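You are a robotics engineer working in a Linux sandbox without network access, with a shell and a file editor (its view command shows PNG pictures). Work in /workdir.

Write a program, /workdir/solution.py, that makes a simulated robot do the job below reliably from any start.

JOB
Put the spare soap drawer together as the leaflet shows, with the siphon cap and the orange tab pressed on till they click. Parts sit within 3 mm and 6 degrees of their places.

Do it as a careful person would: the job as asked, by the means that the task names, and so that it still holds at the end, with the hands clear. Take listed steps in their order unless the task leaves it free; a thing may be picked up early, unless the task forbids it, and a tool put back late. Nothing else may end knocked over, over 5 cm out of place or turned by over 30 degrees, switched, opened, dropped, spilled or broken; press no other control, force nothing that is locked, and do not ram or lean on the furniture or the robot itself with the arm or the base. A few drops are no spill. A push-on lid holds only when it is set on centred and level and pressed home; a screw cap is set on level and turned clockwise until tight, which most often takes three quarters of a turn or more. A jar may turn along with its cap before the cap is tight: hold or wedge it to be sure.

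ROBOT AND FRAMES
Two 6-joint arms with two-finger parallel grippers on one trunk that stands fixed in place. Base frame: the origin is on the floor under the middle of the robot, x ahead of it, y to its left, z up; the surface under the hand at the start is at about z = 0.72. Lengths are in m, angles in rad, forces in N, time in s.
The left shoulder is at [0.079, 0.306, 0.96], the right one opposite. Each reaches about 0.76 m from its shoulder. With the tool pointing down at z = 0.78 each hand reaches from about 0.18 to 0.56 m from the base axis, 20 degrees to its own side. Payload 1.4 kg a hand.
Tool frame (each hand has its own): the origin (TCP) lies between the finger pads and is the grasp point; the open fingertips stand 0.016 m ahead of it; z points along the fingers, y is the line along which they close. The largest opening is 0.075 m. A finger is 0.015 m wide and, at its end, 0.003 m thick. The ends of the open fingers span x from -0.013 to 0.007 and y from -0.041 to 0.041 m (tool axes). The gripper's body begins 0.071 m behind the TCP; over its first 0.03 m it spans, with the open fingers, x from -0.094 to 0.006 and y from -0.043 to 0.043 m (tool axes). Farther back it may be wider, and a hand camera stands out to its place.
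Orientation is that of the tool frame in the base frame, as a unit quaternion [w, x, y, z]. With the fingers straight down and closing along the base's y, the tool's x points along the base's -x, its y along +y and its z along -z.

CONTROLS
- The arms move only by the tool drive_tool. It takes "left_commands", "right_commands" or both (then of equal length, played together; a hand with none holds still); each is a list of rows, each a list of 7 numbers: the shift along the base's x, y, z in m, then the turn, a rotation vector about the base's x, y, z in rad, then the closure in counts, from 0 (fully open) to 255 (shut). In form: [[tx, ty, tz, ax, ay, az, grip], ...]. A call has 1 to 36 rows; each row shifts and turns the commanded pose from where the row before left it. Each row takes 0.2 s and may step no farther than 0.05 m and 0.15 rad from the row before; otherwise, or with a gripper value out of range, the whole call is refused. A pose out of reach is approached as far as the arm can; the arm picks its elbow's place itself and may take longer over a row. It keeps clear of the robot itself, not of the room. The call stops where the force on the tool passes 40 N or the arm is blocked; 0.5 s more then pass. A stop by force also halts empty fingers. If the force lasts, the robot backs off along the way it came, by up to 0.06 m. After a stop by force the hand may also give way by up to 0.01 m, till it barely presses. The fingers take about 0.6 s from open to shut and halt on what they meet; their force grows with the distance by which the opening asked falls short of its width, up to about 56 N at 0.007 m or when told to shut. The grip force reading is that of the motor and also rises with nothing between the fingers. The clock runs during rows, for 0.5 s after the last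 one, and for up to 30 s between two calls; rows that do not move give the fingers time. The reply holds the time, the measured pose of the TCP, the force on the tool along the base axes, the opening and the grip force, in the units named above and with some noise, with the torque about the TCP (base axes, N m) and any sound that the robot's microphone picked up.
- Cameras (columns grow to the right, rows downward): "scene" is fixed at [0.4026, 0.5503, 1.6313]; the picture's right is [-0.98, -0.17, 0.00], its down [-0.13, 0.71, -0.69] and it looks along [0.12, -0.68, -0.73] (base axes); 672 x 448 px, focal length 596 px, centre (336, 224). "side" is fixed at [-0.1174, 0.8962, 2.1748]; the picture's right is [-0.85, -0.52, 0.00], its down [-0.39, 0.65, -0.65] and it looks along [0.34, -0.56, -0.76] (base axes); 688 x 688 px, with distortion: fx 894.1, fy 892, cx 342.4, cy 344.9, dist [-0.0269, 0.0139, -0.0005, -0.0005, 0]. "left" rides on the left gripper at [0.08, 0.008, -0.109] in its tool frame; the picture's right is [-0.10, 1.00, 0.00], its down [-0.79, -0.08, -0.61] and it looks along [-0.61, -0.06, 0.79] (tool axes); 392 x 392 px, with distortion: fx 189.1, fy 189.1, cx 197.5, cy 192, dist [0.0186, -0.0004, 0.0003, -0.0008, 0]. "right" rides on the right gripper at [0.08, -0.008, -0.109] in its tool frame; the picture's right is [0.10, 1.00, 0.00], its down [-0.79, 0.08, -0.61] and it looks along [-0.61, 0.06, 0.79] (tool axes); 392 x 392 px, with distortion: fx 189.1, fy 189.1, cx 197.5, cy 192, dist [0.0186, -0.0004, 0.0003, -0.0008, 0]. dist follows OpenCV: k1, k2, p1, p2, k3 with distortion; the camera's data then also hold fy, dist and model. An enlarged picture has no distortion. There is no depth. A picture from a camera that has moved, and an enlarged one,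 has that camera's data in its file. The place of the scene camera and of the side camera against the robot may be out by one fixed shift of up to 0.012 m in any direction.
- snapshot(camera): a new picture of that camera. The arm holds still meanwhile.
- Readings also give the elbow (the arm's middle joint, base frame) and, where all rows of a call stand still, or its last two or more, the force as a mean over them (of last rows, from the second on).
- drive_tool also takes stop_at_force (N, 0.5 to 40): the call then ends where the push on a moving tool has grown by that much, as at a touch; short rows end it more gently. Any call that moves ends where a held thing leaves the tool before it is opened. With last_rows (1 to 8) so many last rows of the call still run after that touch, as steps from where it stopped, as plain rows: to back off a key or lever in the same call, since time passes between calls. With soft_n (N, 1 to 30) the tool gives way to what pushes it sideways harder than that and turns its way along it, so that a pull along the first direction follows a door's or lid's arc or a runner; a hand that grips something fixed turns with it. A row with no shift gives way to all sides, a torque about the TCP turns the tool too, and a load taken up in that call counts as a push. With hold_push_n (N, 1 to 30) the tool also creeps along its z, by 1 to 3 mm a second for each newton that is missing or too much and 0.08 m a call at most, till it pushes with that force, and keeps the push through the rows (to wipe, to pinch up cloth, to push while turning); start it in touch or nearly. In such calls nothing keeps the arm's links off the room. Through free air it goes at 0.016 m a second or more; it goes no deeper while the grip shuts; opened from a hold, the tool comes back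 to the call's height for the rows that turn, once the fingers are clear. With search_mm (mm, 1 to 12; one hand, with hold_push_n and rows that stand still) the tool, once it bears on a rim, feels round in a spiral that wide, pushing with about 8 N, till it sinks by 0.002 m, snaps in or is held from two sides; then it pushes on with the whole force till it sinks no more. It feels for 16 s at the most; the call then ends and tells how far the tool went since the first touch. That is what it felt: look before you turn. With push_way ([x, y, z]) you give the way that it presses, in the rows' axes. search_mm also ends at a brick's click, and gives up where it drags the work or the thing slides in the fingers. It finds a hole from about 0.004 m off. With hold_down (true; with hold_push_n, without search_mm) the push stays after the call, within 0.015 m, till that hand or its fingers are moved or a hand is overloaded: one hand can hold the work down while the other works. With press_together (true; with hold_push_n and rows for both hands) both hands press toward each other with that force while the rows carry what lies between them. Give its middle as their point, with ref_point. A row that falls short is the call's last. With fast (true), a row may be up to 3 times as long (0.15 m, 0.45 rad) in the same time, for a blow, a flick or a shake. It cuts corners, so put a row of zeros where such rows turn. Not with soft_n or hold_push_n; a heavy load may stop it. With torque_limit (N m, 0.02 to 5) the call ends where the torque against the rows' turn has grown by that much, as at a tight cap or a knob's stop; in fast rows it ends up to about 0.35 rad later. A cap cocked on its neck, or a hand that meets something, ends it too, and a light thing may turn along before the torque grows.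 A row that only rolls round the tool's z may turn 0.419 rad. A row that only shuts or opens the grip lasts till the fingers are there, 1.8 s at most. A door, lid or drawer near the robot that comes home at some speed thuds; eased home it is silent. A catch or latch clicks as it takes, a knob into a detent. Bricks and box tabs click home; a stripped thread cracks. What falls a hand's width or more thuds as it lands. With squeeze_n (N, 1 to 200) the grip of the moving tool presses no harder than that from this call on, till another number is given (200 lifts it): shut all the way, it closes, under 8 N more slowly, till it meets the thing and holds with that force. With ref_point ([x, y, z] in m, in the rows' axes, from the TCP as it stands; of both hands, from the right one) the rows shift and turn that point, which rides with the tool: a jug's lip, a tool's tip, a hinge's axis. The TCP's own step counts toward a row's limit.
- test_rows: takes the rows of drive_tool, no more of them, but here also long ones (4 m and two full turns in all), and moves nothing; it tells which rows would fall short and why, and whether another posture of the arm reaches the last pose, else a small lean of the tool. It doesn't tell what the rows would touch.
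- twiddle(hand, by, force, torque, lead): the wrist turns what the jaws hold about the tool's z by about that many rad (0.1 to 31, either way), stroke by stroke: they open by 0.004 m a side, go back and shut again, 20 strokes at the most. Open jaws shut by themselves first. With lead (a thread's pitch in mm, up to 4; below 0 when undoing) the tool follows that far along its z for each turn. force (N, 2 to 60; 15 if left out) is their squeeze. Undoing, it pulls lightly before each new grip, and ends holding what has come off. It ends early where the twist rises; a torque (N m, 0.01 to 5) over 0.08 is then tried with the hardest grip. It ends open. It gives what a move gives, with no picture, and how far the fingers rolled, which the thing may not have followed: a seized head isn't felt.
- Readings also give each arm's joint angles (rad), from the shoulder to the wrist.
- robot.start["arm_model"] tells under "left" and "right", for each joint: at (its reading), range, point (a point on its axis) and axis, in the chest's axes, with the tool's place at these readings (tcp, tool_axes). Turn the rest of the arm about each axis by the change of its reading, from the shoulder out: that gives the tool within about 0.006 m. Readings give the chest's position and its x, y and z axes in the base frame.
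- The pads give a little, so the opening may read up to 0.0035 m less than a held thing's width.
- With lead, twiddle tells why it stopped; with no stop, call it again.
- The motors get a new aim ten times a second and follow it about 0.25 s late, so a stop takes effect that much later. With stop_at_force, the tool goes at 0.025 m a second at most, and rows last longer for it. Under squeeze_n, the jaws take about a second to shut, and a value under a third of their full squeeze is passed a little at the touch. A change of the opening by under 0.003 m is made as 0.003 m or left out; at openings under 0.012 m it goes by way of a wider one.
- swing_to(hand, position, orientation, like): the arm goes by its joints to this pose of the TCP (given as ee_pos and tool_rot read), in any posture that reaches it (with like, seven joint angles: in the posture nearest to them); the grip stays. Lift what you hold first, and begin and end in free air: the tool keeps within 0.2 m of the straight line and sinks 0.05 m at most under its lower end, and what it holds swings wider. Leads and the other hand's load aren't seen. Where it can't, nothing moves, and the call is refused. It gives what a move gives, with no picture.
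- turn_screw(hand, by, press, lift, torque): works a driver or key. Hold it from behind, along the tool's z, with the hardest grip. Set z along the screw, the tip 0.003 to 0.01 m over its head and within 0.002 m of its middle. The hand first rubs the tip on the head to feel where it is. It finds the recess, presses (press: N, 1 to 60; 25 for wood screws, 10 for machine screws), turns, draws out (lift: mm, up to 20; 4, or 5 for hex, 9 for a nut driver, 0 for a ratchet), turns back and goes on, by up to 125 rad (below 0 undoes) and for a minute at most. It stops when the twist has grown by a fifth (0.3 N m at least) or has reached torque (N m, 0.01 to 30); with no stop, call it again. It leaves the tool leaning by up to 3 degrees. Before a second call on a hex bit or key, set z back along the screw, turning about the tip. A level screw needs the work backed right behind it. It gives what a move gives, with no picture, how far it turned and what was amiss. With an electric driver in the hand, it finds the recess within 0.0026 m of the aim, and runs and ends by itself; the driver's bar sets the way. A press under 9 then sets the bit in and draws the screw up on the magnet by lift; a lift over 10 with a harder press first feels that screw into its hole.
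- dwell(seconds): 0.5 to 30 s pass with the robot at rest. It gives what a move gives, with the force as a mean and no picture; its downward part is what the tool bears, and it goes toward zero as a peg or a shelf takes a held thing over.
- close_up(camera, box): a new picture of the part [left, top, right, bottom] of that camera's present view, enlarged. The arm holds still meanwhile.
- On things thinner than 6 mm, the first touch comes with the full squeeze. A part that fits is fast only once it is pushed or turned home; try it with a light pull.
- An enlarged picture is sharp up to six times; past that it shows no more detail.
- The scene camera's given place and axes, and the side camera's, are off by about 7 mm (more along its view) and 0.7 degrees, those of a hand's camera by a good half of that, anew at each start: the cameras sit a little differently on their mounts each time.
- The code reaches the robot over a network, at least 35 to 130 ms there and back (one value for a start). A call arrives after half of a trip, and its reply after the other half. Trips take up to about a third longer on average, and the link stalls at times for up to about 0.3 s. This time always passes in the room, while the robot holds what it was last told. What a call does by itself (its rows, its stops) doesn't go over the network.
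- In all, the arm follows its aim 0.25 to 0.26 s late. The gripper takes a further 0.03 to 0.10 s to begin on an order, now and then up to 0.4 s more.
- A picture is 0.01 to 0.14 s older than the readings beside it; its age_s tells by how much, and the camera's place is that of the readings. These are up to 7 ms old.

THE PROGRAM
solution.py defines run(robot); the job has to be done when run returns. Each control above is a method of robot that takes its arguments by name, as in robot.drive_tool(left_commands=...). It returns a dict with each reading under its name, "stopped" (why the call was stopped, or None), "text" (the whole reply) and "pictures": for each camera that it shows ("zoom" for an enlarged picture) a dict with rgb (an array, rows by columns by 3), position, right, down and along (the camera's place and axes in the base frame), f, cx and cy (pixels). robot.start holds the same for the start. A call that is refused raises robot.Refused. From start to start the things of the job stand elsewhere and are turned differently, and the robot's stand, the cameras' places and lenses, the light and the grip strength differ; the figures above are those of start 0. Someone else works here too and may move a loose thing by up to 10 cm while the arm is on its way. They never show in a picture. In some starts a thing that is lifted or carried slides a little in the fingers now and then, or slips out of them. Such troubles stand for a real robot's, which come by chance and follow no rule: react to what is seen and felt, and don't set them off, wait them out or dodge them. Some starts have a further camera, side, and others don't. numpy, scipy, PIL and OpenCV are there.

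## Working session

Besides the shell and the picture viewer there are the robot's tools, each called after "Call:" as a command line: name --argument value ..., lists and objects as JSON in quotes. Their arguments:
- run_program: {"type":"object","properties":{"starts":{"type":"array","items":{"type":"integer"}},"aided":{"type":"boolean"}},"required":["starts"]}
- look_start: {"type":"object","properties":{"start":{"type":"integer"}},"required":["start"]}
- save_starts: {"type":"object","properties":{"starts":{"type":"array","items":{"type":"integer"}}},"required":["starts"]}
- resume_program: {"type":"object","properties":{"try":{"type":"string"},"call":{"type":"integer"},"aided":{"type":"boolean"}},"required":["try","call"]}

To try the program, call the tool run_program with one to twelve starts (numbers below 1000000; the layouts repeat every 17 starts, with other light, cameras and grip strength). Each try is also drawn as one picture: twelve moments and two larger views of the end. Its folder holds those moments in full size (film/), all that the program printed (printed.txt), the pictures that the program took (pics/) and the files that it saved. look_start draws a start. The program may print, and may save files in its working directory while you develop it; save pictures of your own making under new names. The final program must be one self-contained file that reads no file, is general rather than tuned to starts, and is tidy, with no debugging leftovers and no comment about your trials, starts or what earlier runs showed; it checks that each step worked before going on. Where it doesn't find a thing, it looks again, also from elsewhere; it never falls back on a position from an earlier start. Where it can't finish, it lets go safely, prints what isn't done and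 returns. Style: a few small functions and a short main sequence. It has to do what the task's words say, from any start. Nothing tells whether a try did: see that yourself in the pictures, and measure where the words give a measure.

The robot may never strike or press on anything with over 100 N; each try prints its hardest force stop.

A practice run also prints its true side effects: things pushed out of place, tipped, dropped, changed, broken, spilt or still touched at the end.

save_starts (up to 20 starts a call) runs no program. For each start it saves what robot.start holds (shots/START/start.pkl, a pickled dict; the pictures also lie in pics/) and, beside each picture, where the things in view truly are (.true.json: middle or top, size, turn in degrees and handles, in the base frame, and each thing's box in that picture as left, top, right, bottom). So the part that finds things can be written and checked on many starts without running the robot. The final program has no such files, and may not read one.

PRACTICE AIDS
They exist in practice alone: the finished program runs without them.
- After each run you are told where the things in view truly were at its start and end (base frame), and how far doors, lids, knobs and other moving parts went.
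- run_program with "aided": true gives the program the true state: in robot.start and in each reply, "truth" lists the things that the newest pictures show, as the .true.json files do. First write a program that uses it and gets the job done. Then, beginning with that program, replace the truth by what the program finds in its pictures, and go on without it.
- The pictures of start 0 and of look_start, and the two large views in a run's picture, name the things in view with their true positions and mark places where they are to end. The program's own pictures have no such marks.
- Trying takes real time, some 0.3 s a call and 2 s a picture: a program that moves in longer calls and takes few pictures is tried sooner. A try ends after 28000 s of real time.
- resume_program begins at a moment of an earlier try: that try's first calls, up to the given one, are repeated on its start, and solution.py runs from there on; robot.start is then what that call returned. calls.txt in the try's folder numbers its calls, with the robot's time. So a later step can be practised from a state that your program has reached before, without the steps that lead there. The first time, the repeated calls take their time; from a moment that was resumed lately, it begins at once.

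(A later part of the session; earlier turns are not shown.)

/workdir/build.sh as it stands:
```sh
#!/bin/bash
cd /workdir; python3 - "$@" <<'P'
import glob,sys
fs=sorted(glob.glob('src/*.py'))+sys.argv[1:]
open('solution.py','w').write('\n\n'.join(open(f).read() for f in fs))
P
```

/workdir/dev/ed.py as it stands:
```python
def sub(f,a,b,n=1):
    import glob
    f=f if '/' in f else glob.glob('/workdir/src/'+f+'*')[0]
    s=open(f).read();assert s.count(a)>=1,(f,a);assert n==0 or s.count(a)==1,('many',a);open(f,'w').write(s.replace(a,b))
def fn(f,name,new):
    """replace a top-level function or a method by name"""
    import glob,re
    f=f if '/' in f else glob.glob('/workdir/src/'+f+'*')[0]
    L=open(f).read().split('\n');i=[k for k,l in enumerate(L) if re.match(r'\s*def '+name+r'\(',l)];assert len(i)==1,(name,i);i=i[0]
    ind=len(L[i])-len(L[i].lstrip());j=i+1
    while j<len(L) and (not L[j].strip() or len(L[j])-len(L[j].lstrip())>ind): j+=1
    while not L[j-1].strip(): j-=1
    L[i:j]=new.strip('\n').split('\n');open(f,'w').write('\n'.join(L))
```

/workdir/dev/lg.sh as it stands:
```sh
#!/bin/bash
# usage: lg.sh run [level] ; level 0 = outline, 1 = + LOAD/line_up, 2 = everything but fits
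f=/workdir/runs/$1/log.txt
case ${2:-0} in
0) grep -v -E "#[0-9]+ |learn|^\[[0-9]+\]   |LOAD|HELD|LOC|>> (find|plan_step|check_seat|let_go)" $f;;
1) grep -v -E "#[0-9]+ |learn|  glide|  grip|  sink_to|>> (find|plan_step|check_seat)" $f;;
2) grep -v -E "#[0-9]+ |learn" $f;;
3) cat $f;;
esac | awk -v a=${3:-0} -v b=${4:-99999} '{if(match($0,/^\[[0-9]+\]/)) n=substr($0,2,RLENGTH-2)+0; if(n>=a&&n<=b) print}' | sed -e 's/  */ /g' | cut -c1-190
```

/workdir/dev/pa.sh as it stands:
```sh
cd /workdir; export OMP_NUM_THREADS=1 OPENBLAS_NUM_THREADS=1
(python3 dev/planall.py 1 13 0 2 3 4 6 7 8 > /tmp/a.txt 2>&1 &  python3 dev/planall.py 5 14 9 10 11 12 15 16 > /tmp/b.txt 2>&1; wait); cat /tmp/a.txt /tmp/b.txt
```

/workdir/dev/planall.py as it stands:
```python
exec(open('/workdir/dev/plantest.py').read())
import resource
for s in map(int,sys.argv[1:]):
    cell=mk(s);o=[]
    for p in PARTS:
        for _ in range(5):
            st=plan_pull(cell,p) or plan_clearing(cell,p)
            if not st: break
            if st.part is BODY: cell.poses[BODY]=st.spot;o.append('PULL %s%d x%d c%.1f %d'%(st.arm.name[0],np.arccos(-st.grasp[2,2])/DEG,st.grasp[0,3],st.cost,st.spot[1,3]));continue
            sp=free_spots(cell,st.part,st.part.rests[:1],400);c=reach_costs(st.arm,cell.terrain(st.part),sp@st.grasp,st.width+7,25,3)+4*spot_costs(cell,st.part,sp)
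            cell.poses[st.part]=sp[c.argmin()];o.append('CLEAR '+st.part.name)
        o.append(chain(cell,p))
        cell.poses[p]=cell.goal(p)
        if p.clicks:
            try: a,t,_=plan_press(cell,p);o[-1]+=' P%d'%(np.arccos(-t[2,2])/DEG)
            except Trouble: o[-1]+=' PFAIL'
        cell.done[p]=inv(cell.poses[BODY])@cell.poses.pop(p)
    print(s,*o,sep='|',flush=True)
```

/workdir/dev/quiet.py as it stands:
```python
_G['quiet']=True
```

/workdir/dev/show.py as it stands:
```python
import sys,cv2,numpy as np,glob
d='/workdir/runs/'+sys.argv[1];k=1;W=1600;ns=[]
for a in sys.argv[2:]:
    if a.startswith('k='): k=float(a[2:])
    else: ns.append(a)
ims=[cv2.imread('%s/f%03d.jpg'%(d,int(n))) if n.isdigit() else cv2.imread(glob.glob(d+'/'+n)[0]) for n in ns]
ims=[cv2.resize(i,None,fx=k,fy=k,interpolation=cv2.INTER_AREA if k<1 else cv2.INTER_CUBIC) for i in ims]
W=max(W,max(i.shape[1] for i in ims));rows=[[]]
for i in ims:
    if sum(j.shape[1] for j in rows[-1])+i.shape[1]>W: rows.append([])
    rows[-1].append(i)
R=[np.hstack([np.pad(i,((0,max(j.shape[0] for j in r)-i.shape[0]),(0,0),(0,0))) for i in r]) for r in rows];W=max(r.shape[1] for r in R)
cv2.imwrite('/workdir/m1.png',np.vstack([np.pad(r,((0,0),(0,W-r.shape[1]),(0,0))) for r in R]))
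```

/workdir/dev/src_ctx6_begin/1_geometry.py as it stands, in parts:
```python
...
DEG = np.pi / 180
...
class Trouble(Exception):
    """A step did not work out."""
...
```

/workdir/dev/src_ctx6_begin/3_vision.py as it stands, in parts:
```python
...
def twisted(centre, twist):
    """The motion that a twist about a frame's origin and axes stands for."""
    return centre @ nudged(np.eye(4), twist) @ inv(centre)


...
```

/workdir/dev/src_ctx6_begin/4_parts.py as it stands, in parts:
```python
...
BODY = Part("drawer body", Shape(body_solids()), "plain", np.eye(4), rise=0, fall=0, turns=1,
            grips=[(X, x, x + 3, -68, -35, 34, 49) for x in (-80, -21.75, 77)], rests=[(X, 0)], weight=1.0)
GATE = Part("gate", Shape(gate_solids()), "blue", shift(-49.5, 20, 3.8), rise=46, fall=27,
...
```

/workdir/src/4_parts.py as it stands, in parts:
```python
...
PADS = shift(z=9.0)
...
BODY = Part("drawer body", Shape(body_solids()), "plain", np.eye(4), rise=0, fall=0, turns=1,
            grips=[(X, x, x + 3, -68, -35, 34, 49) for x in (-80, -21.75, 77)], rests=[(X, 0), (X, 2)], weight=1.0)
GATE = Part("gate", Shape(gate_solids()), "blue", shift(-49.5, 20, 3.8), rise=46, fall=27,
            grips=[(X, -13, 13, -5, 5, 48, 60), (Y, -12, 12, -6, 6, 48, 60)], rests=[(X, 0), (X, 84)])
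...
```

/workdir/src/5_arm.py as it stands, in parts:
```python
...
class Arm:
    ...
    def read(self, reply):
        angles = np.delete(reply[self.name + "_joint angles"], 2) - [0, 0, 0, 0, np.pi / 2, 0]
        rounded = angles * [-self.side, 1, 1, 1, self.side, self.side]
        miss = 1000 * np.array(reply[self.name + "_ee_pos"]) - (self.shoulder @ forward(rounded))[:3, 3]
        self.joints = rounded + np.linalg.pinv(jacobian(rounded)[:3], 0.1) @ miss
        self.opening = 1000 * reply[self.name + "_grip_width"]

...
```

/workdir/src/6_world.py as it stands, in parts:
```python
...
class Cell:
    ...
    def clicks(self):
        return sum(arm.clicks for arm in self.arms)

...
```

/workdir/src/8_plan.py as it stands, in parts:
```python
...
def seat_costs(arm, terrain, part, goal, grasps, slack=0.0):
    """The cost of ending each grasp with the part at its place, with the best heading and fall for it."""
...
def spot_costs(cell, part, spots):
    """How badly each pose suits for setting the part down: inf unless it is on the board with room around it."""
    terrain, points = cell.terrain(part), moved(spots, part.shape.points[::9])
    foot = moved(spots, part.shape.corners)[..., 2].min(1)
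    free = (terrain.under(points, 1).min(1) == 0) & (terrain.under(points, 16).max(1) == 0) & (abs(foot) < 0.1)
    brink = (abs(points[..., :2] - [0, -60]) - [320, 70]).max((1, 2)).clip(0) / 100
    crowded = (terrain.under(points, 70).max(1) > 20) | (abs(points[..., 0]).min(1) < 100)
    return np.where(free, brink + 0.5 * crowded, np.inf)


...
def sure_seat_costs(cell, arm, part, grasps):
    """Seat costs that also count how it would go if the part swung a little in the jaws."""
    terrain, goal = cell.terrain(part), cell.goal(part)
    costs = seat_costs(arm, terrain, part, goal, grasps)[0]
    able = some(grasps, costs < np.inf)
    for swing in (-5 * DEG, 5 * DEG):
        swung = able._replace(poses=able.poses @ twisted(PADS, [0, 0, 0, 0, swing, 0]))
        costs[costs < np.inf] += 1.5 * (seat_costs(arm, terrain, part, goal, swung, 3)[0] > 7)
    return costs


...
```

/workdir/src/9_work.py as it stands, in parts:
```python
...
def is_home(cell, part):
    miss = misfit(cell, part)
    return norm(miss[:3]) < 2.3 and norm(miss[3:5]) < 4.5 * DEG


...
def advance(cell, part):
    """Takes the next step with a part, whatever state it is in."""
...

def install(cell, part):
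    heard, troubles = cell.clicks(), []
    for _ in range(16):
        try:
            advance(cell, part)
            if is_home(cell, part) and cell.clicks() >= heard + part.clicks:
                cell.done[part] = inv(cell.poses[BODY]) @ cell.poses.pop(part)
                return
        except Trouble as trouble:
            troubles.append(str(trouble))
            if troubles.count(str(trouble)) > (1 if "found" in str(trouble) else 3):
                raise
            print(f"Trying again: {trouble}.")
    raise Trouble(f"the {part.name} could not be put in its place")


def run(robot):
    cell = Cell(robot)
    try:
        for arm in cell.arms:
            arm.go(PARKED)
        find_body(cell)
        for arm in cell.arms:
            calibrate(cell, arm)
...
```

View /workdir/m1.png

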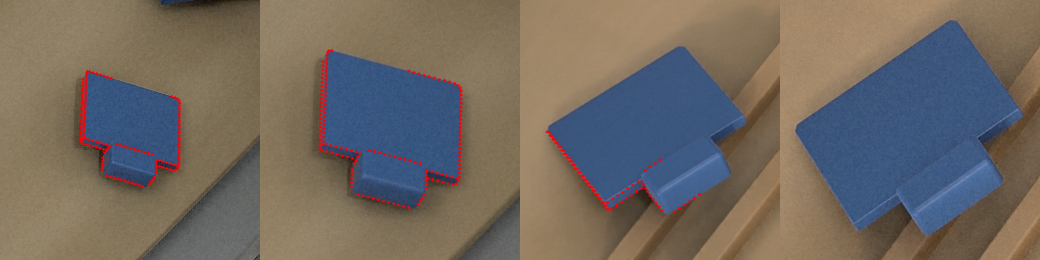

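```bash
cd /workdir; cat > /tmp/e.py <<'EOF'
exec(open('dev/ed.py').read())
sub('4','rests=[(X, 0), (X, 2)], weight=1.0)','rests=[(X, 0)], weight=1.0)')
sub('8','''    return np.where(free, brink + 0.5 * crowded, np.inf)''','''    topples = (spots[:, 2, 2] > 0.9) & (part is GATE)
    return np.where(free, brink + 0.5 * crowded + 20 * topples, np.inf)''')
sub('8','''    for swing in (-5 * DEG, 5 * DEG):
        swung = able._replace(poses=able.poses @ twisted(PADS, [0, 0, 0, 0, swing, 0]))
        costs[costs < np.inf] += 1.5 * (seat_costs(arm, terrain, part, goal, swung, 3)[0] > 7)''','''    for swing in DEG * np.array([-10, -5, 5, 10] if part is GATE else [-5, 5]):
        swung = able._replace(poses=able.poses @ twisted(PADS, [0, 0, 0, 0, swing, 0]))
        costs[costs < np.inf] += 1.2 * (seat_costs(arm, terrain, part, goal, swung, 3)[0] > 7)''')
fn('9','install','''
def install(cell, part):
    """Works on a part until it is seen at its place and, if it is one that clicks, has been heard to."""
    heard, troubles, times_home = cell.clicks(), [], 0
    for _ in range(20):
        try:
            advance(cell, part)
        except Trouble as trouble:
            troubles.append(str(trouble))
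            if troubles.count(str(trouble)) > (1 if "found" in str(trouble) else 3):
                raise
            print(f"Trying again: {trouble}.")
            cell.known_heading.discard(part)
            continue
        times_home = (times_home + 1) * is_home(cell, part)
        silent = part.clicks and cell.clicks() == heard
        if times_home > 3 * silent:
            if silent:
                print(f"The {part.name} is pressed down, but no click was heard.")
            cell.done[part] = inv(cell.poses[BODY]) @ cell.poses.pop(part)
            return
    raise Trouble(f"the {part.name} could not be put in its place")
''')
EOF
python3 /tmp/e.py; time bash dev/pa.sh
```

```text
1|gat:l63 c2.8 f0|PULL l39 x-20 c2.5 -25|CLEAR cup|PULL l39 x-20 c2.0 -55|sie:l27>r53 c3.5 f24|cup:r44 c2.6 f9|cap:r23 c4.8 f12 13s P26|gri:r39 c2.3 f0|tab:r54 c6.0 f3 P44|PULL l36 x-78 c6.0 0|pan:l66 c3.2 f0
13|gat:r48 c5.8 f0|sie:r48 c2.9 f0|cup:l59 c2.6 f9|cap:r53 c7.3 f18 11s P20|gri:r30 c2.1 f0|tab:r50 c2.8 f3 P34|pan:l72 c3.9 f0
0|gat:r53 c2.4 f0|sie:r48 c2.9 f0|cup:r21 c2.1 f12|cap:r8>r23 c4.2 f18 18s P9|gri:r18 c2.0 f0|tab:r36 c2.5 f0 P24|pan:l68>r6 c2.5 f0
2|gat:r53 c2.4 f0|sie:l59 c5.4 f33|cup:r23 c2.2 f12|cap:r0>r23 c4.2 f18 29s P12|gri:r23 c2.0 f0|tab:r42 c2.8 f0 P27|pan:r66 c3.2 f0
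3|gat:l29 c1.4 f0|sie:l0>l62 c2.5 f0|cup:r17 c2.4 f9|cap:r21 c4.9 f18 16s P6|gri:r14 c2.0 f0|tab:r35 c2.5 f0 P20|pan:l5 c2.5 f0
4|gat:l23 c1.3 f0|sie:l41 c4.6 f27|cup:r44 c2.4 f9|cap:r36>r35 c4.4 f9 33s P2|gri:r41 c2.3 f0|tab:l30 c2.4 f0 P16|pan:l2 c2.5 f0
6|gat:r36 c2.4 f0|sie:r35 c2.7 f0|cup:r12 c2.0 f9|cap:r23 c4.2 f18 18s P2|gri:r8 c1.5 f0|tab:r42 c2.8 f0 P15|pan:l8 c6.0 f0
7|gat:l54 c2.5 f0|sie:l57 c4.6 f27|cup:r44 c2.4 f9|cap:l39 c5.4 f6 13s P20|gri:l30 c2.1 f0|tab:r17>l50 c2.8 f3 P34|pan:l11 c5.8 f0
8|gat:r53 c2.4 f0|sie:l36>r48 c2.9 f0|cup:r0>r30 c2.2 f9|cap:r0>r23 c4.2 f18 25s P17|gri:r27 c2.1 f0|tab:r48 c2.7 f3 P32|pan:l66>r17 c2.6 f0
5|gat:l69 c3.6 f0|PULL r41 x-20 c2.0 -20|CLEAR sieve|PULL r36 x-20 c1.9 -70|sie:l26>r50 c2.9 f0|cup:l56 c2.6 f9|cap:r54S>r35 c4.7 f9 24s P17|gri:r27 c2.1 f0|tab:r35>r48 c2.7 f3 P36|PULL r36 x78 c6.0 0|pan:l65 c3.2 f0
14|gat:r53 c2.4 f0|sie:r50 c2.9 f0|cup:r30 c2.2 f9|cap:r23>r23 c4.4 f18 15s P20|gri:r30 c2.1 f0|tab:r48 c2.6 f3 P36|pan:l2>r66 c3.2 f0
9|gat:l36 c2.5 f0|sie:r48 c2.9 f0|cup:r5>r36 c2.3 f12|CLEAR panel|CLEAR panel|cap:l2>l32 c4.3 f15 25s P13|gri:r32 c2.1 f0|tab:l41 c2.6 f0 P30|pan:l11 c2.8 f0
10|gat:l32 c2.4 f0|sie:l50 c3.5 f0|cup:r0>r14 c2.0 f9|cap:r14>r23 c4.2 f18 34s P3|gri:r12 c1.7 f0|tab:r30 c2.4 f0 P16|pan:l6 c2.7 f0
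11|gat:r53 c2.4 f0|CLEAR panel|sie:l50>r45 c2.8 f0|cup:r23 c2.2 f12|cap:r53 c6.3 f18 10s P12|gri:r23 c2.0 f0|tab:r41 c2.6 f0 P28|pan:r66 c3.2 f0
12|gat:l35 c1.5 f0|sie:l50 c2.9 f0|cup:r11>r30 c2.2 f9|cap:r20 c4.4 f18 14s P9|gri:r26 c2.1 f0|tab:r0>l36 c2.5 f0 P24|pan:l5 c2.5 f0
15|gat:l15 c1.2 f0|sie:l48 c2.3 f0|cup:r29 c2.2 f9|cap:r21 c4.7 f18 17s P2|gri:r39 c2.5 f0|tab:l41 c2.6 f0 P14|pan:l6 c2.5 f0
16|gat:l42 c1.8 f0|sie:l48 c2.9 f0|cup:r30 c2.2 f9|cap:r2>r23 c4.2 f18 29s P7|gri:r27 c2.1 f0|tab:r54 c7.1 f0 P21|pan:l5 c3.9 f0
real	4m25.148s
user	8m29.295s
sys	0m8.844s
```

```bash
cd /workdir; ./build.sh dev/debug.py dev/quiet.py; python3 -m pyflakes solution.py 2>&1 | head; cat > dev/mon.sh <<'EOF'
for i in $(seq 1 200); do echo "$(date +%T) $(free -m | awk '/Mem/{print $3}') $(ps -eo rss,comm | awk '/python/{printf "%d ",$1/1024}')"; sleep 20; done > /tmp/mon.txt
EOF
nohup setsid bash dev/mon.sh >/dev/null 2>&1 &
```

```text
python3.13: No module named pyflakes
```

Call:
run_program --starts '[1,5,11,9,17,24,19,25]' --aided true

```text
start 1: the program ran to its end; ended at 2061 s after 900 calls; force stops 0; side effects: none; picture: runs/025_start1/film.png
truly, at the start (base frame, m): liquid gate middle [0.495, 0.229, 0.759], turned 5.0 degrees; powder sieve middle [0.592, 0.152, 0.76], turned -20.0 degrees; softener cup middle [0.523, -0.101, 0.757], turned -70.0 degrees; softener grid middle [0.544, -0.372, 0.74], turned -125.0 degrees; drawer front panel middle [0.479, 0.118, 0.763], turned -69.0 degrees; siphon cap middle [0.446, -0.013, 0.733], turned 133.0 degrees; release tab middle [0.508, -0.282, 0.736], turned -140.0 degrees; door middle [-0.107, -0.692, 0.999], turned to 0.0 degrees (shut 0.0, open 100.0)
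truly, at the end (base frame, m): liquid gate middle [0.641, 0.068, 0.765], turned 93.0 degrees; powder sieve middle [0.693, -0.035, 0.765], turned -87.0 degrees; softener cup middle [0.594, 0.01, 0.763], turned -87.0 degrees; softener grid middle [0.595, 0.01, 0.797], turned -87.0 degrees; drawer front panel middle [0.479, 0.117, 0.763], turned -69.0 degrees; release tab middle [0.686, 0.015, 0.788], turned -87.0 degrees
truly, parts that move: door turns from 0 (shut) to 100 (open) degrees: 0 at the start, 0 to 0 on the way, 0 at the end

start 5: the program ran to its end; ended at 1797 s after 790 calls; force stops 0; side effects: none; picture: runs/025_start5/film.png
truly, at the start (base frame, m): liquid gate middle [0.459, 0.148, 0.759], turned 13.0 degrees; powder sieve middle [0.506, 0.03, 0.76], turned -54.0 degrees; softener cup middle [0.454, -0.052, 0.757], turned -169.0 degrees; softener grid middle [0.541, -0.409, 0.74], turned 154.0 degrees; drawer front panel middle [0.541, 0.238, 0.763], turned -77.0 degrees; siphon cap middle [0.744, -0.268, 0.737], turned 51.0 degrees; release tab middle [0.617, -0.16, 0.736], turned 64.0 degrees
truly, at the end (base frame, m): liquid gate middle [0.67, 0.023, 0.764], turned 104.0 degrees; powder sieve middle [0.74, -0.069, 0.765], turned -76.0 degrees; softener cup middle [0.635, -0.044, 0.762], turned -76.0 degrees; softener grid middle [0.635, -0.044, 0.796], turned 104.0 degrees; drawer front panel middle [0.572, -0.052, 0.767], turned -76.0 degrees; release tab middle [0.724, -0.021, 0.786], turned -77.0 degrees

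start 11: the program ran to its end; ended at 1056 s after 542 calls; force stops 0; side effects: none; picture: runs/025_start11/film.png
truly, at the start (base frame, m): liquid gate middle [0.506, 0.093, 0.759], turned -13.0 degrees; powder sieve middle [0.704, 0.108, 0.76], turned 55.0 degrees; softener cup middle [0.507, -0.324, 0.757], turned -96.0 degrees; softener grid middle [0.416, -0.424, 0.74], turned -68.0 degrees; drawer front panel middle [0.64, 0.099, 0.763], turned -104.0 degrees; siphon cap middle [0.454, -0.121, 0.737], turned -128.0 degrees; release tab middle [0.531, -0.443, 0.736], turned -124.0 degrees
truly, at the end (base frame, m): liquid gate middle [0.65, -0.118, 0.763], turned -103.0 degrees; powder sieve middle [0.672, -0.23, 0.764], turned 77.0 degrees; softener cup middle [0.589, -0.16, 0.761], turned -103.0 degrees; softener grid middle [0.589, -0.16, 0.795], turned -103.0 degrees; drawer front panel middle [0.529, -0.139, 0.765], turned -103.0 degrees; siphon cap middle [0.604, -0.164, 0.762], turned -126.0 degrees; release tab middle [0.678, -0.181, 0.786], turned -103.0 degrees

start 9: the program ran to its end; ended at 2237 s after 1025 calls; force stops 0; side effects: none; picture: runs/025_start9/film.png
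truly, at the start (base frame, m): liquid gate middle [0.415, 0.258, 0.759], turned -3.0 degrees; powder sieve middle [0.448, 0.173, 0.76], turned -42.0 degrees; softener cup middle [0.551, -0.233, 0.757], turned 119.0 degrees; softener grid middle [0.431, -0.285, 0.74], turned 100.0 degrees; drawer front panel middle [0.542, 0.272, 0.763], turned 69.0 degrees; siphon cap middle [0.537, 0.137, 0.737], turned -109.0 degrees; release tab middle [0.399, -0.014, 0.736], turned 179.0 degrees; soap drawer board middle [0.512, 0.032, 0.732], turned -93.0 degrees; soap drawer body middle [0.572, 0.029, 0.758], turned -93.0 degrees
truly, at the end (base frame, m): liquid gate middle [0.595, 0.077, 0.763], turned 87.0 degrees; powder sieve middle [0.637, -0.031, 0.764], turned -93.0 degrees; softener cup middle [0.543, 0.023, 0.761], turned -93.0 degrees; softener grid middle [0.543, 0.023, 0.795], turned 86.0 degrees; drawer front panel middle [0.48, 0.033, 0.765], turned -93.0 degrees; release tab middle [0.634, 0.019, 0.786], turned -93.0 degrees

start 17: the program ran to its end; ended at 1038 s after 527 calls; force stops 0; side effects: none; picture: runs/025_start17/film.png
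truly, at the start (base frame, m): liquid gate middle [0.496, 0.041, 0.759], turned -13.0 degrees; powder sieve middle [0.622, 0.008, 0.76], turned -51.0 degrees; softener cup middle [0.536, -0.501, 0.757], turned -158.0 degrees; softener grid middle [0.398, -0.499, 0.74], turned 130.0 degrees; drawer front panel middle [0.671, 0.129, 0.763], turned 162.0 degrees; siphon cap middle [0.548, -0.398, 0.737], turned 24.0 degrees; release tab middle [0.505, -0.331, 0.736], turned -41.0 degrees
truly, at the end (base frame, m): liquid gate middle [0.643, -0.167, 0.763], turned -103.0 degrees; powder sieve middle [0.666, -0.281, 0.764], turned -103.0 degrees; softener cup middle [0.582, -0.212, 0.761], turned -103.0 degrees; softener grid middle [0.582, -0.212, 0.795], turned 77.0 degrees; drawer front panel middle [0.522, -0.191, 0.765], turned -103.0 degrees; release tab middle [0.672, -0.232, 0.786], turned -103.0 degrees; soap drawer board middle [0.555, -0.198, 0.732], turned -103.0 degrees

start 24: the program ran to its end; ended at 2280 s after 1076 calls; force stops 0; side effects: none; picture: runs/025_start24/film.png
truly, at the start (base frame, m): liquid gate middle [0.413, 0.263, 0.759], turned 9.0 degrees; powder sieve middle [0.452, 0.143, 0.76], turned 84.0 degrees; softener cup middle [0.522, -0.299, 0.757], turned -148.0 degrees; softener grid middle [0.438, -0.06, 0.74], turned -142.0 degrees; drawer front panel middle [0.584, 0.273, 0.763], turned -106.0 degrees; siphon cap middle [0.466, 0.034, 0.737], turned -160.0 degrees; release tab middle [0.593, -0.191, 0.736], turned 52.0 degrees; soap drawer board middle [0.557, 0.064, 0.732], turned -81.0 degrees; soap drawer body middle [0.617, 0.074, 0.758], turned -81.0 degrees
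truly, at the end (base frame, m): liquid gate middle [0.618, 0.125, 0.764], turned 100.0 degrees; powder sieve middle [0.682, 0.029, 0.765], turned 100.0 degrees; softener cup middle [0.579, 0.061, 0.762], turned -80.0 degrees; softener grid middle [0.58, 0.062, 0.796], turned -80.0 degrees; drawer front panel middle [0.515, 0.057, 0.767], turned -80.0 degrees; release tab middle [0.669, 0.077, 0.786], turned 100.0 degrees

start 19: the program ran to its end; ended at 1134 s after 562 calls; force stops 0; side effects: none; picture: runs/025_start19/film.png
truly, at the start (base frame, m): liquid gate middle [0.456, 0.194, 0.759], turned -11.0 degrees; powder sieve middle [0.656, 0.25, 0.76], turned 99.0 degrees; softener cup middle [0.528, -0.262, 0.757], turned -5.0 degrees; softener grid middle [0.38, -0.42, 0.74], turned -88.0 degrees; drawer front panel middle [0.616, 0.077, 0.763], turned -176.0 degrees; siphon cap middle [0.467, -0.193, 0.737], turned 63.0 degrees; release tab middle [0.335, -0.158, 0.736], turned 93.0 degrees; soap drawer board middle [0.521, -0.043, 0.732], turned -101.0 degrees; soap drawer body middle [0.58, -0.055, 0.758], turned -101.0 degrees
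truly, at the end (base frame, m): liquid gate middle [0.609, -0.01, 0.763], turned -101.0 degrees; powder sieve middle [0.635, -0.122, 0.764], turned 79.0 degrees; softener cup middle [0.549, -0.055, 0.761], turned -101.0 degrees; softener grid middle [0.549, -0.056, 0.795], turned -101.0 degrees; drawer front panel middle [0.488, -0.038, 0.765], turned -101.0 degrees; siphon cap middle [0.565, -0.058, 0.762], turned -122.0 degrees; release tab middle [0.639, -0.073, 0.786], turned 79.0 degrees

start 25: the program ran to its end; ended at 1711 s after 813 calls; force stops 0; side effects: none; picture: runs/025_start25/film.png
truly, at the start (base frame, m): liquid gate middle [0.46, 0.171, 0.759], turned -5.0 degrees; powder sieve middle [0.635, 0.273, 0.76], turned -141.0 degrees; softener cup middle [0.452, -0.299, 0.757], turned 118.0 degrees; softener grid middle [0.553, -0.339, 0.74], turned -14.0 degrees; drawer front panel middle [0.647, 0.144, 0.763], turned 177.0 degrees; siphon cap middle [0.372, -0.458, 0.737], turned -104.0 degrees; release tab middle [0.426, -0.071, 0.736], turned -20.0 degrees; soap drawer board middle [0.552, -0.057, 0.732], turned -95.0 degrees; soap drawer body middle [0.612, -0.062, 0.758], turned -95.0 degrees
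truly, at the end (base frame, m): liquid gate middle [0.635, -0.014, 0.763], turned -95.0 degrees; powder sieve middle [0.673, -0.123, 0.764], turned -94.0 degrees; softener cup middle [0.581, -0.065, 0.761], turned -95.0 degrees; softener grid middle [0.581, -0.066, 0.795], turned -95.0 degrees; drawer front panel middle [0.519, -0.054, 0.765], turned -95.0 degrees; siphon cap middle [0.597, -0.067, 0.762], turned -166.0 degrees; release tab middle [0.673, -0.073, 0.786], turned -95.0 degrees
```

```bash
cd /workdir; sort -k2 -n /tmp/mon.txt | tail -3; cat > dev/sum.sh <<'EOF'
#!/bin/bash
# one line per start: steps with call numbers
cd /workdir/runs
for d in $1_start*; do echo "== $d snaps $(grep -c 'heard: snap' $d/log.txt) thuds $(grep -c 'heard: thud' $d/log.txt) side $(ls $d/pics | grep -c 000_side.png)"
awk '/ADV/{if($3!=p){printf "| %s%s ",$3,$1;p=$3}} />> (set_down|drag|press|seat)/{printf "%s ",$3} /SLIP/{printf "SLIP%s ",$1} /CATCHUP/{printf "CU "} /^Trying/{printf "T "} />> find/&&seen{printf "find-%s ",$4} />> take/{seen=1} END{print ""}' $d/log.txt
grep -v '^\[' $d/log.txt | cut -c1-170 | uniq -c | sed 's/^ *//' | tail -${2:-8}; done
EOF
chmod +x dev/sum.sh; dev/sum.sh 025
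```

```text
== 025_start1 snaps 1 thuds 0 side 1
| gate[34] seat | sieve[109] drag find-drawer set_down find-cup T drag find-drawer set_down seat CU | cup[359] set_down seat | cap[458] set_down seat press | grid[572] seat | tab[616] seat press T press T press T press T find-drawer find-tab T T find-tab T find-tab 
1 Trying again: something was moved meanwhile.
3 Trying again: the left hand is not to be made out over the drawer body.
1 Trying again: the right arm was stopped: stopped in row 21 (right hand): the arm was blocked (hand on something outside); the commanded pose is now the measured one.
1 Trying again: something was moved meanwhile.
1 Trying again: the fingers did not close on the tab as planned.
1 Trying again: the tab is not to be found.
1 Stopped: the tab is not to be found. Not done: tab, panel
1 real 3758 s, cpu 490, 900 calls
== 025_start11 snaps 2 thuds 0 side 1
| gate[34] seat | sieve[105] set_down set_down seat | cup[230] seat | cap[277] seat press | grid[364] seat | tab[406] seat press | panel[480] seat 
1 real 2076 s, cpu 193, 542 calls
== 025_start17 snaps 2 thuds 0 side 1
| gate[35] seat | sieve[111] seat | cup[167] seat CU | cap[225] set_down seat press | grid[323] seat CU | tab[377] seat press | panel[443] set_down seat 
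1 real 2046 s, cpu 200, 527 calls
== 025_start19 snaps 2 thuds 0 side 1
| gate[34] seat | sieve[111] set_down seat | cup[191] seat | cap[252] set_down seat press | grid[359] seat | tab[397] T seat press | panel[500] seat 
1 Trying again: the right arm came too near the robot itself.
1 real 2197 s, cpu 189, 562 calls
== 025_start24 snaps 2 thuds 0 side 1
| gate[35] seat | sieve[108] drag find-drawer seat | cup[183] seat | cap[248] set_down set_down set_down CU set_down set_down set_down set_down seat press | grid[552] seat | tab[600] seat press | panel[675] drag find-drawer set_down find-panel seat T set_down seat 
1 Trying again: the panel does not go in.
1 real 4190 s, cpu 416, 1076 calls
== 025_start25 snaps 2 thuds 0 side 1
| gate[34] seat | sieve[109] set_down T find-sieve seat | cup[232] set_down seat | cap[335] seat SLIP[354] T find-cap find-cap T set_down seat press | grid[500] seat | tab[548] seat press | panel[623] T find-panel set_down find-panel seat SLIP[726] T find-panel seat 
1 Trying again: the sieve is not where it was.
1 Trying again: the part slipped out of the fingers.
1 Trying again: something was moved meanwhile.
1 Trying again: the panel is not where it was.
1 Trying again: the part slipped out of the fingers.
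1 real 3157 s, cpu 403, 813 calls
== 025_start5 snaps 2 thuds 0 side 1
| gate[36] seat | sieve[123] set_down drag find-drawer seat | cup[235] seat | cap[289] set_down T find-cap set_down T find-cap seat press | grid[517] seat | tab[571] set_down seat press | panel[691] drag find-drawer seat 
1 Trying again: the fingers did not close on the cap as planned.
1 Trying again: the cap is not where it was.
1 real 3401 s, cpu 324, 790 calls
== 025_start9 snaps 2 thuds 0 side 1
| gate[35] seat | sieve[104] seat | cup[157] set_down seat | cap[233] set_down set_down set_down set_down CU find-panel set_down seat press | grid[478] seat | tab[519] seat T set_down seat press | panel[795] T find-panel T find-panel T find-panel T find-panel seat 
1 Trying again: the tab does not go in.
1 Trying again: the fingers did not close on the panel as planned.
3 Trying again: the panel is not where it was.
1 real 4248 s, cpu 482, 1025 callssort: cannot read: /tmp/mon.txt: No such file or directory
```

```bash
cd /workdir; dev/lg.sh 025_start1 2 616 800 | grep -v -E "glide|grip |>> (plan|check_seat|let_go)" | cut -c1-150 | head -70
```

```text
[616] << check_seat grid MISFIT [-0.2 0.1 0.6 -0.1 0.1 0.1]
[616] ADV tab t=2525
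[618] << plan_step right tilt 53 w 28.0 cost 6.4 None q [ 0.34 0.74 2.03 -0.12 -0.87 -0.97]
[618] >> take
[627] sink_to calls 0 by -0.7 short 0.7
[631] HELD f467 0.92 0.92 [-0.2 0. 0.4 0.2 0.8 -0.4] open 27.2
[631] >> seat right
[634] HELD f468 0.86 0.86 [-0.4 -0. 0.8 -0.1 0.9 0.1] open 27.2
[637] LOC f474 0.46/0.59/0.61 0.61 [ 2.1 1.5 1. -0.1 -0. 0. 0.2 0.3 -0.4 -0.2 0.1 0. ]
[637] LOAD tab vs entry [-1.4 -0.6 15.6 -1.3 0.1 0.2]
[638] sink_to calls 0 by 7.0 short -7.0
[641] line_up calls 3 miss 0.46 h 6.2 q [ 0.58 1.23 0.8 0.13 -0.42 -0.24]
[642] HELD f475 0.83 0.83 [-0.1 -0.1 0.4 0.1 -0.1 -0.1] open 27.2
[645] LOC f481 0.64/0.62/0.62 0.64 [-0.4 0.2 -0.4 -0. -0. -0. -0.1 -0.3 0.1 -0.1 0. -0. ]
[645] LOAD tab vs entry [-0.5 1.6 7. 0.7 0.6 -0.3]
[648] sink_to calls 3 by -15.6 short 2.3
[649] HELD hidden open 27.2
[652] LOC f489 0.70/0.70/0.68 0.70 [-0. -0.1 -0.3 -0. 0. -0. 0.8 -0.3 -0.6 -0. 0.2 0.1]
[652] LOAD tab vs entry [ 0.7 0.4 -6.8 0.1 0.3 -0.5]
[658] << check_seat tab MISFIT [ 0.1 -0.1 1.6 0.3 0.3 -0.9]
[658] ADV tab t=2674
[660] >> press tab
[667] LOC f504 0.41/0.46/0.41 0.46 [ 3.2 -1.2 -1. 0.1 -0. 0. -1.2 -0.2 -0.7 0.1 0.2 0.1]
Trying again: the left hand is not to be made out over the drawer body.
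[667] ADV tab t=2705
[669] >> press tab
[675] LOC f509 0.44/0.47 0.47 [-1.7 -0.8 -0.3 0. -0.1 0. -1.3 -0. -0.8 -0.1 0.1 0.1]
Trying again: the left hand is not to be made out over the drawer body.
[675] ADV tab t=2734
[677] >> press tab
[685] LOC f518 0.41/0.44/0.44 0.44 [ 5.1 0.1 0.4 -0. 0. 0.1 -0.5 -0.6 -0.7 0. 0.2 -0.2]
Trying again: the left hand is not to be made out over the drawer body.
[685] ADV tab t=2764
[687] >> press tab
[694] LOC f526 0.43/0.69/0.69 0.69 [-1.1 -2.3 1. 0.2 -0.2 -0.1 -0.9 0.5 -1. -0.3 0.1 0.1]
[694] sink_to calls 0 by 4.0 short -4.0
[697] line_up calls 3 miss 0.55 h 4.6 q [0.52 1.24 0.8 0.22 0.09 1.64]
[700] sink_to calls 3 by -8.6 short 2.5
[702] bear calls 2 6 moved [0.1 0.4 0.2 0.2 0.1 0. ]
[704] bear calls 2 12 moved [-2.7 0.3 -0.4 0.5 0.2 0.1]
[706] bear calls 2 18 moved [ 0.8 1.4 -0.7 0.4 0.2 -0. ]
[707] TEXT ['stopped in row 21 (right hand): the arm was blocked (hand on something outside); the commanded pose is now the measured one']
Trying again: the right arm was stopped: stopped in row 21 (right hand): the arm was blocked (hand on something outside); the commanded pose is now th
[707] ADV tab t=2875
[711] >> find drawer body
[717] << find drawer body [ 1.52 -62.4 31.13] err [ 1.52 -62.4 1.13] -2.4
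[717] << plan_step right tilt 54 w 28.0 cost 9.1 None q [ 0.58 1.3 0.68 0.22 -0.41 -0.25]
[717] >> take
[723] >> find tab
[750] << find tab [-218.24 -182.87 3.92] err [-224.53 -245.62 -55.08] 0.1
Trying again: something was moved meanwhile.
[750] ADV tab t=3070
[752] << plan_step left tilt 22 w 38.0 cost 25.7 [-326.76 -144.92 0. ] q [-0.13 0.84 1.56 0.67 -0.39 -1.32]
[752] >> take
[765] sink_to calls 3 by -11.5 short 11.1
[770] sink_to calls 3 by -11.6 short 11.3
[775] sink_to calls 3 by -11.3 short 11.1
[780] sink_to calls 3 by -11.3 short 11.1
[785] sink_to calls 3 by -11.2 short 11.2
Trying again: the fingers did not close on the tab as planned.
[787] ADV tab t=3277
[789] >> find tab
Trying again: the tab is not to be found.
```

```bash
cd /workdir; dev/lg.sh 025_start1 3 660 750 | grep -E "anchored|locate|tab 0|learn" | cut -c1-110 | awk 'NR<8||NR>22' | head -50; python3 dev/show.py 025_start1 504 526 k=0.75
```

```text
[667] #499 anchored fit body 0.67 468 [ 0.9 -0.5 0. 1.3 -0. -0.8]
[667] #500 anchored search body 0.83 485 [ 1.4 -2.7 -1. 0.6 0.6 -3.3]
[667] #501 anchored fit body 0.42 519 [-0.3 -1. -0. 0.1 -0.2 -1. ]
[667] #502 anchored search body 0.81 506 [ 7.5 -2.7 -4.7 1.4 -0.7 -3.2]
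[667] #503 locate search fingers 0.00 0 [0. 0. 0. 0. 0. 0.]
[675] #507 anchored fit body 0.53 447 [ 2. -1.4 0.4 0.1 -1.1 -0.3]
[675] #508 anchored search body 0.85 410 [-1.5 0.9 -6.9 -0.6 0.8 -3.2]
[728] #537 examine search tab 0.33 72 [ -3.6 -14.4 0. 0. 0.1 9.5]
[730] #538 examine search tab 0.41 82 [-10.4 -6. 2.4 -0. 0.3 18.8]
[732] #539 examine search tab 0.50 101 [ 2.4 5. -5. -0.2 -1.3 14. ]
[734] #540 examine search tab 0.33 74 [-7.6 8.2 0.1 0.2 -0.1 29.5]
[736] #541 examine search tab 0.51 176 [ 6.8 -10.1 -0.3 0.1 1. -15.8]
[736] #542 examine search tab 0.50 230 [ -0.3 3.1 -6.9 0.6 0.8 -15.3]
[738] #543 examine search tab 0.31 88 [ -0.3 -2.9 -2.6 -0.2 0.1 -19.9]
[738] #544 examine search tab 0.31 88 [ -0.3 -2.9 -2.6 -0.2 0.1 -19.9]
[740] #545 examine search tab 0.42 143 [ 1.5 1.5 0.1 -0. 0.8 -15.5]
[740] #546 examine search tab 0.42 143 [ 1.5 1.5 0.1 -0. 0.8 -15.5]
[742] #547 examine search tab 0.43 288 [ 0.7 -1.2 1.9 0.2 -0.3 6.6]
[742] #548 examine search tab 0.43 214 [ 1.7 -6.2 0.4 0.8 0.3 10.9]
[744] #549 examine search tab 0.44 173 [ -2.3 -16. 0.3 0.9 -1.3 -1.2]
[744] #550 examine search tab 0.44 244 [ -5.1 -16.8 0.1 -0.1 -0.3 -1.4]
[746] #551 examine search tab 0.33 93 [ 0.3 -3.3 -0.1 -0.2 0.1 -21. ]
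[746] #552 examine search tab 0.33 93 [ 0.3 -3.3 -0.1 -0.2 0.1 -21. ]
[748] #553 examine_tumbled fit tab 0.42 255 [ 0.5 0.9 -3.2 4.6 -6.7 1.4]
[748] #554 examine_tumbled fit tab 0.47 160 [ 3.4 0.2 -3. 1. -5. -0. ]
[748] #555 examine_tumbled fit tab 0.46 255 [ 0.7 1.2 -2.6 2.1 -6.6 0.7]
[748] #556 examine_tumbled fit tab 0.35 232 [ 0.2 0.1 1.1 0.1 -2.7 2.7]
[748] #557 examine_tumbled fit tab 0.31 288 [-0.7 -1.4 0.2 -2.7 -2.3 -1. ]
[748] #558 examine_tumbled fit tab 0.37 214 [ 0.6 2.3 -0.1 1.8 0.6 5.3]
[748] #559 examine_tumbled fit tab 0.30 122 [ 0.4 -1.6 0.3 1. -0. 2.2]
[748] #560 examine_tumbled fit tab 0.37 102 [ 0.3 -3.1 0.4 -2.2 -5.2 11.1]
[748] #561 examine_tumbled fit tab 0.31 288 [-0. 0.8 -0.6 -1.2 3.5 -0.2]
[748] #562 examine_tumbled fit tab 0.35 180 [ 1.6 -1.1 -2.1 2. -2.2 -3.9]
[748] #563 examine_tumbled fit tab 0.41 213 [ 1.1 -0.9 -2.5 -1.6 -3.2 0.3]
[748] #564 examine_tumbled fit tab 0.46 148 [ 1. -1.2 -2.5 -1.6 -5.1 -0.1]
[748] #565 examine_tumbled fit tab 0.41 255 [-0.5 -1. -1.5 0.3 -4.6 0. ]
[748] #566 examine_tumbled fit tab 0.48 206 [ 1.8 1.8 -4. 7.2 1.3 -0.6]
[748] #567 examine_tumbled fit tab 0.37 200 [ 0.3 0.4 -0.5 -1.3 -4.7 -0.1]
[748] #568 examine_tumbled fit tab 0.48 152 [ 0.4 -0. -0.7 -2.5 -5.1 -0.4]
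[748] #569 examine_tumbled fit tab 0.45 255 [ 0.7 -0.2 -3.6 -1. -6.3 -0.1]
[748] #570 examine_tumbled fit tab 0.49 169 [ 2.2 0.3 -3.3 4.9 -0.8 -5.3]
[748] #571 examine_tumbled fit tab 0.30 288 [-0.2 -0.5 -1.1 -4.2 3.8 2.3]
[748] #572 examine_tumbled fit tab 0.46 214 [ 1.2 1.7 -4.3 8.9 0.6 -2.2]
[748] #573 examine_tumbled fit tab 0.37 288 [ 0.4 0.8 -0.2 1.2 0.4 -1.5]
[748] #574 examine_tumbled fit tab 0.39 174 [ 1.6 -0.1 -2.5 1.5 -2.2 -1.8]
[748] #575 examine_tumbled fit tab 0.45 263 [ -0.4 0.4 -2.8 -0.6 -15.6 0.3]
[748] #576 examine_tumbled fit tab 0.46 213 [ -0.4 -0.2 -2.2 -1.2 -20.6 -0.1]
[748] #577 examine_tumbled fit tab 0.43 231 [ 1. 2.3 -2.9 1.8 -3.5 2.2]
[748] #578 examine_tumbled fit tab 0.45 143 [ 0.6 1.7 -2.2 -1.2 -3.3 1. ]
[748] #579 examine_tumbled fit tab 0.43 227 [ 0.7 1.9 -2. 0.9 -3.4 1.9]
```

View /workdir/m1.png

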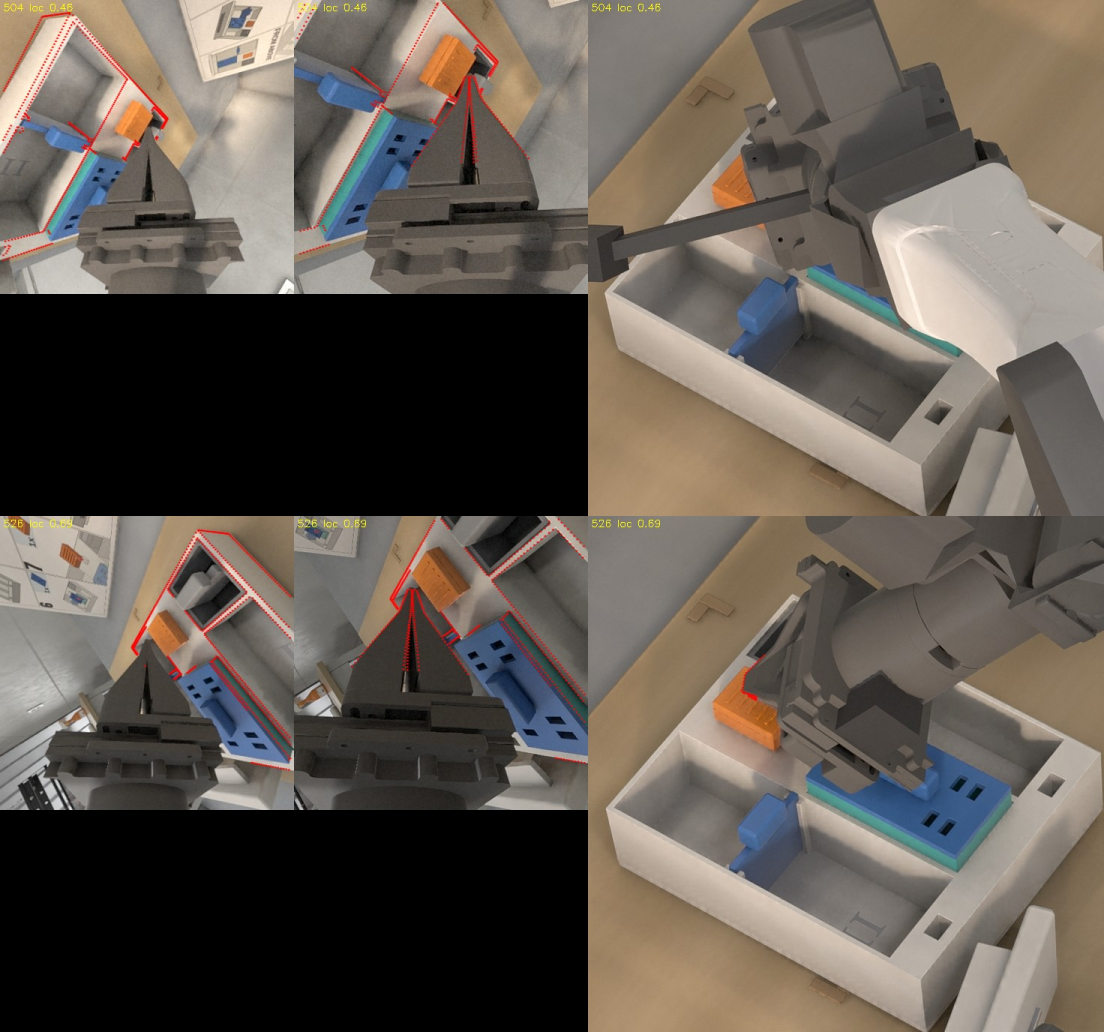

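```bash
cd /workdir; for d in runs/025_start*; do echo -n "$d: "; awk '/heard: snap/{s=1} s&&/bear|glide|sink_to|line_up/{printf "%s %s %s; ",$1,$2,$5; s=0}' $d/log.txt; echo; done; dev/lg.sh 025_start9 2 519 600 | grep -v -E "glide|grip |>> (plan|check_seat|let_go)" | cut -c1-130 | head -52
```

```text
runs/025_start1: [567] bear 23; 
runs/025_start11: [359] bear 12; [475] bear 18; 
runs/025_start17: [318] bear 18; [438] bear 18; 
runs/025_start19: [354] bear 23; [495] bear 18; 
runs/025_start24: [548] bear 12; [672] bear 18; 
runs/025_start25: [495] bear 18; [618] bear 18; 
runs/025_start5: [513] bear 12; [686] bear 18; 
runs/025_start9: [474] bear 12; [790] bear 12; 
[519] << check_seat grid MISFIT [ 0.2 0.3 0.8 -0.1 -0.3 -0.3]
[519] ADV tab t=2077
[521] << plan_step left tilt 41 w 28.0 cost 2.6 None q [-0.59 0.76 1.84 0.09 -0.6 -0.91]
[521] >> take
[531] sink_to calls 0 by 1.5 short -1.5
[535] HELD f358 0.84 0.84 [ 0.3 0.1 -0.6 0.1 0.5 -0.2] open 27.2
[535] >> seat left
[538] HELD f359 0.71/0.57/0.59 0.71 [-0.1 0. 0.2 -0.1 -0.2 0. ] open 27.2
[541] LOC f364 0.82/0.82/0.82 0.82 [-0.3 0.4 -0.1 -0. 0. 0.1 -0.3 -0.1 -0.3 0.2 -0.5 0.1]
[541] LOAD tab vs entry [-0.4 -0.7 20. 0.5 0.3 -0.1]
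[544] sink_to calls 1 by 18.2 short -0.9
[546] line_up calls 4 miss 0.47 h 8.6 q [-0.52 1.13 0.86 0.44 0.31 0.31]
[547] HELD f365 0.72/0.60/0.64 0.72 [-0. 0. 0.9 0. 0.2 -0. ] open 27.2
[550] LOC f370 0.82/0.82/0.82 0.82 [-0.5 0.8 0.1 -0. -0. 0. 0.1 -0.2 -0.4 0.2 -0.1 0.2]
[550] LOAD tab vs entry [ 0.5 2.4 8.5 0.5 -0.2 -0.4]
[553] sink_to calls 3 by -17.4 short 2.4
[554] HELD f371 0.74/0.64/0.74 0.74 [-3.7 0.1 -2.7 -0. 10. 0.2] open 27.2
[557] LOC f376 0.68/0.68/0.70 0.70 [-0.1 -0.3 -0. 0. -0. -0. 0.6 0.3 -0.8 -0.1 0.1 -0.2]
[557] LOAD tab vs entry [ -0.1 -1.7 -2.8 -10.5 0.2 -0.3]
[560] sink_to calls 1 by 13.9 short -3.7
[562] sink_to calls 1 by 13.4 short -2.4
[565] sink_to calls 1 by 13.2 short -3.0
[566] line_up calls 8 miss 0.61 h 5.7 q [-0.55 1.03 1.22 0.02 0.39 0.28]
[567] HELD f377 0.77/0.44/0.20 0.77 [-0.2 -0.1 0.2 0.1 -0.5 -0.3] open 27.2
[570] LOC f382 0.64/0.64/0.64 0.64 [ 0.1 0.6 0.1 -0. -0. 0. 0.3 0.2 0. 0. -0.1 -0.1]
[570] LOAD tab vs entry [ 0.6 1.6 5.6 1.3 -0.6 0.3]
[573] sink_to calls 3 by -14.3 short 13.4
[575] bear calls 2 3 moved [ 1.4 -0.3 1. 0.1 0.5 -0.6]
[576] HELD hidden open 27.2
[579] LOC f387 0.57/0.57/0.57 0.57 [ 0.1 0.1 0.1 -0. -0. 0. 0.9 0.2 -0.2 -0. -0. -0. ]
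[579] LOAD tab vs entry [ 1.4 2.1 5.1 1.6 -0. -0.1]
[581] sink_to calls 1 by 14.8 short 1.8
[584] line_up calls 5 miss 0.87 h 6.7 q [-0.55 1.04 1.18 0.06 0.39 0.27]
[585] HELD f388 0.52/0.43/0.43 0.52 [ 0.2 0.1 0.6 0. -1. 0.1] open 27.2
[588] LOC f393 0.65/0.65/0.65 0.65 [-0.1 -0.5 -0.2 0. -0. 0. 0.6 0.2 -0.7 0.1 -0.1 0.1]
[588] LOAD tab vs entry [ 2. 1.4 6.5 1.9 -0. -0.2]
[591] sink_to calls 3 by -15.2 short 12.0
[593] bear calls 2 3 moved [ 0.8 -0.4 0.9 0. 0.4 -0.3]
[594] HELD f394 0.59/0.43/0.43 0.59 [ 0.1 0. 0. -0.1 -0.2 0.1] open 27.2
[597] LOC f399 0.65/0.65/0.65 0.65 [-0.1 0.6 0.4 -0. -0. 0.1 -0.1 0.4 0.3 0.1 -0.2 0.1]
[597] LOAD tab vs entry [ 1.8 0.6 4. 2. 0.8 -0.8]
[598] sink_to calls 1 by 16.0 short -3.2
```

```bash
cd /workdir; python3 dev/show.py 025_start9 370 376 387 k=0.7
```

```text
(no output)
```

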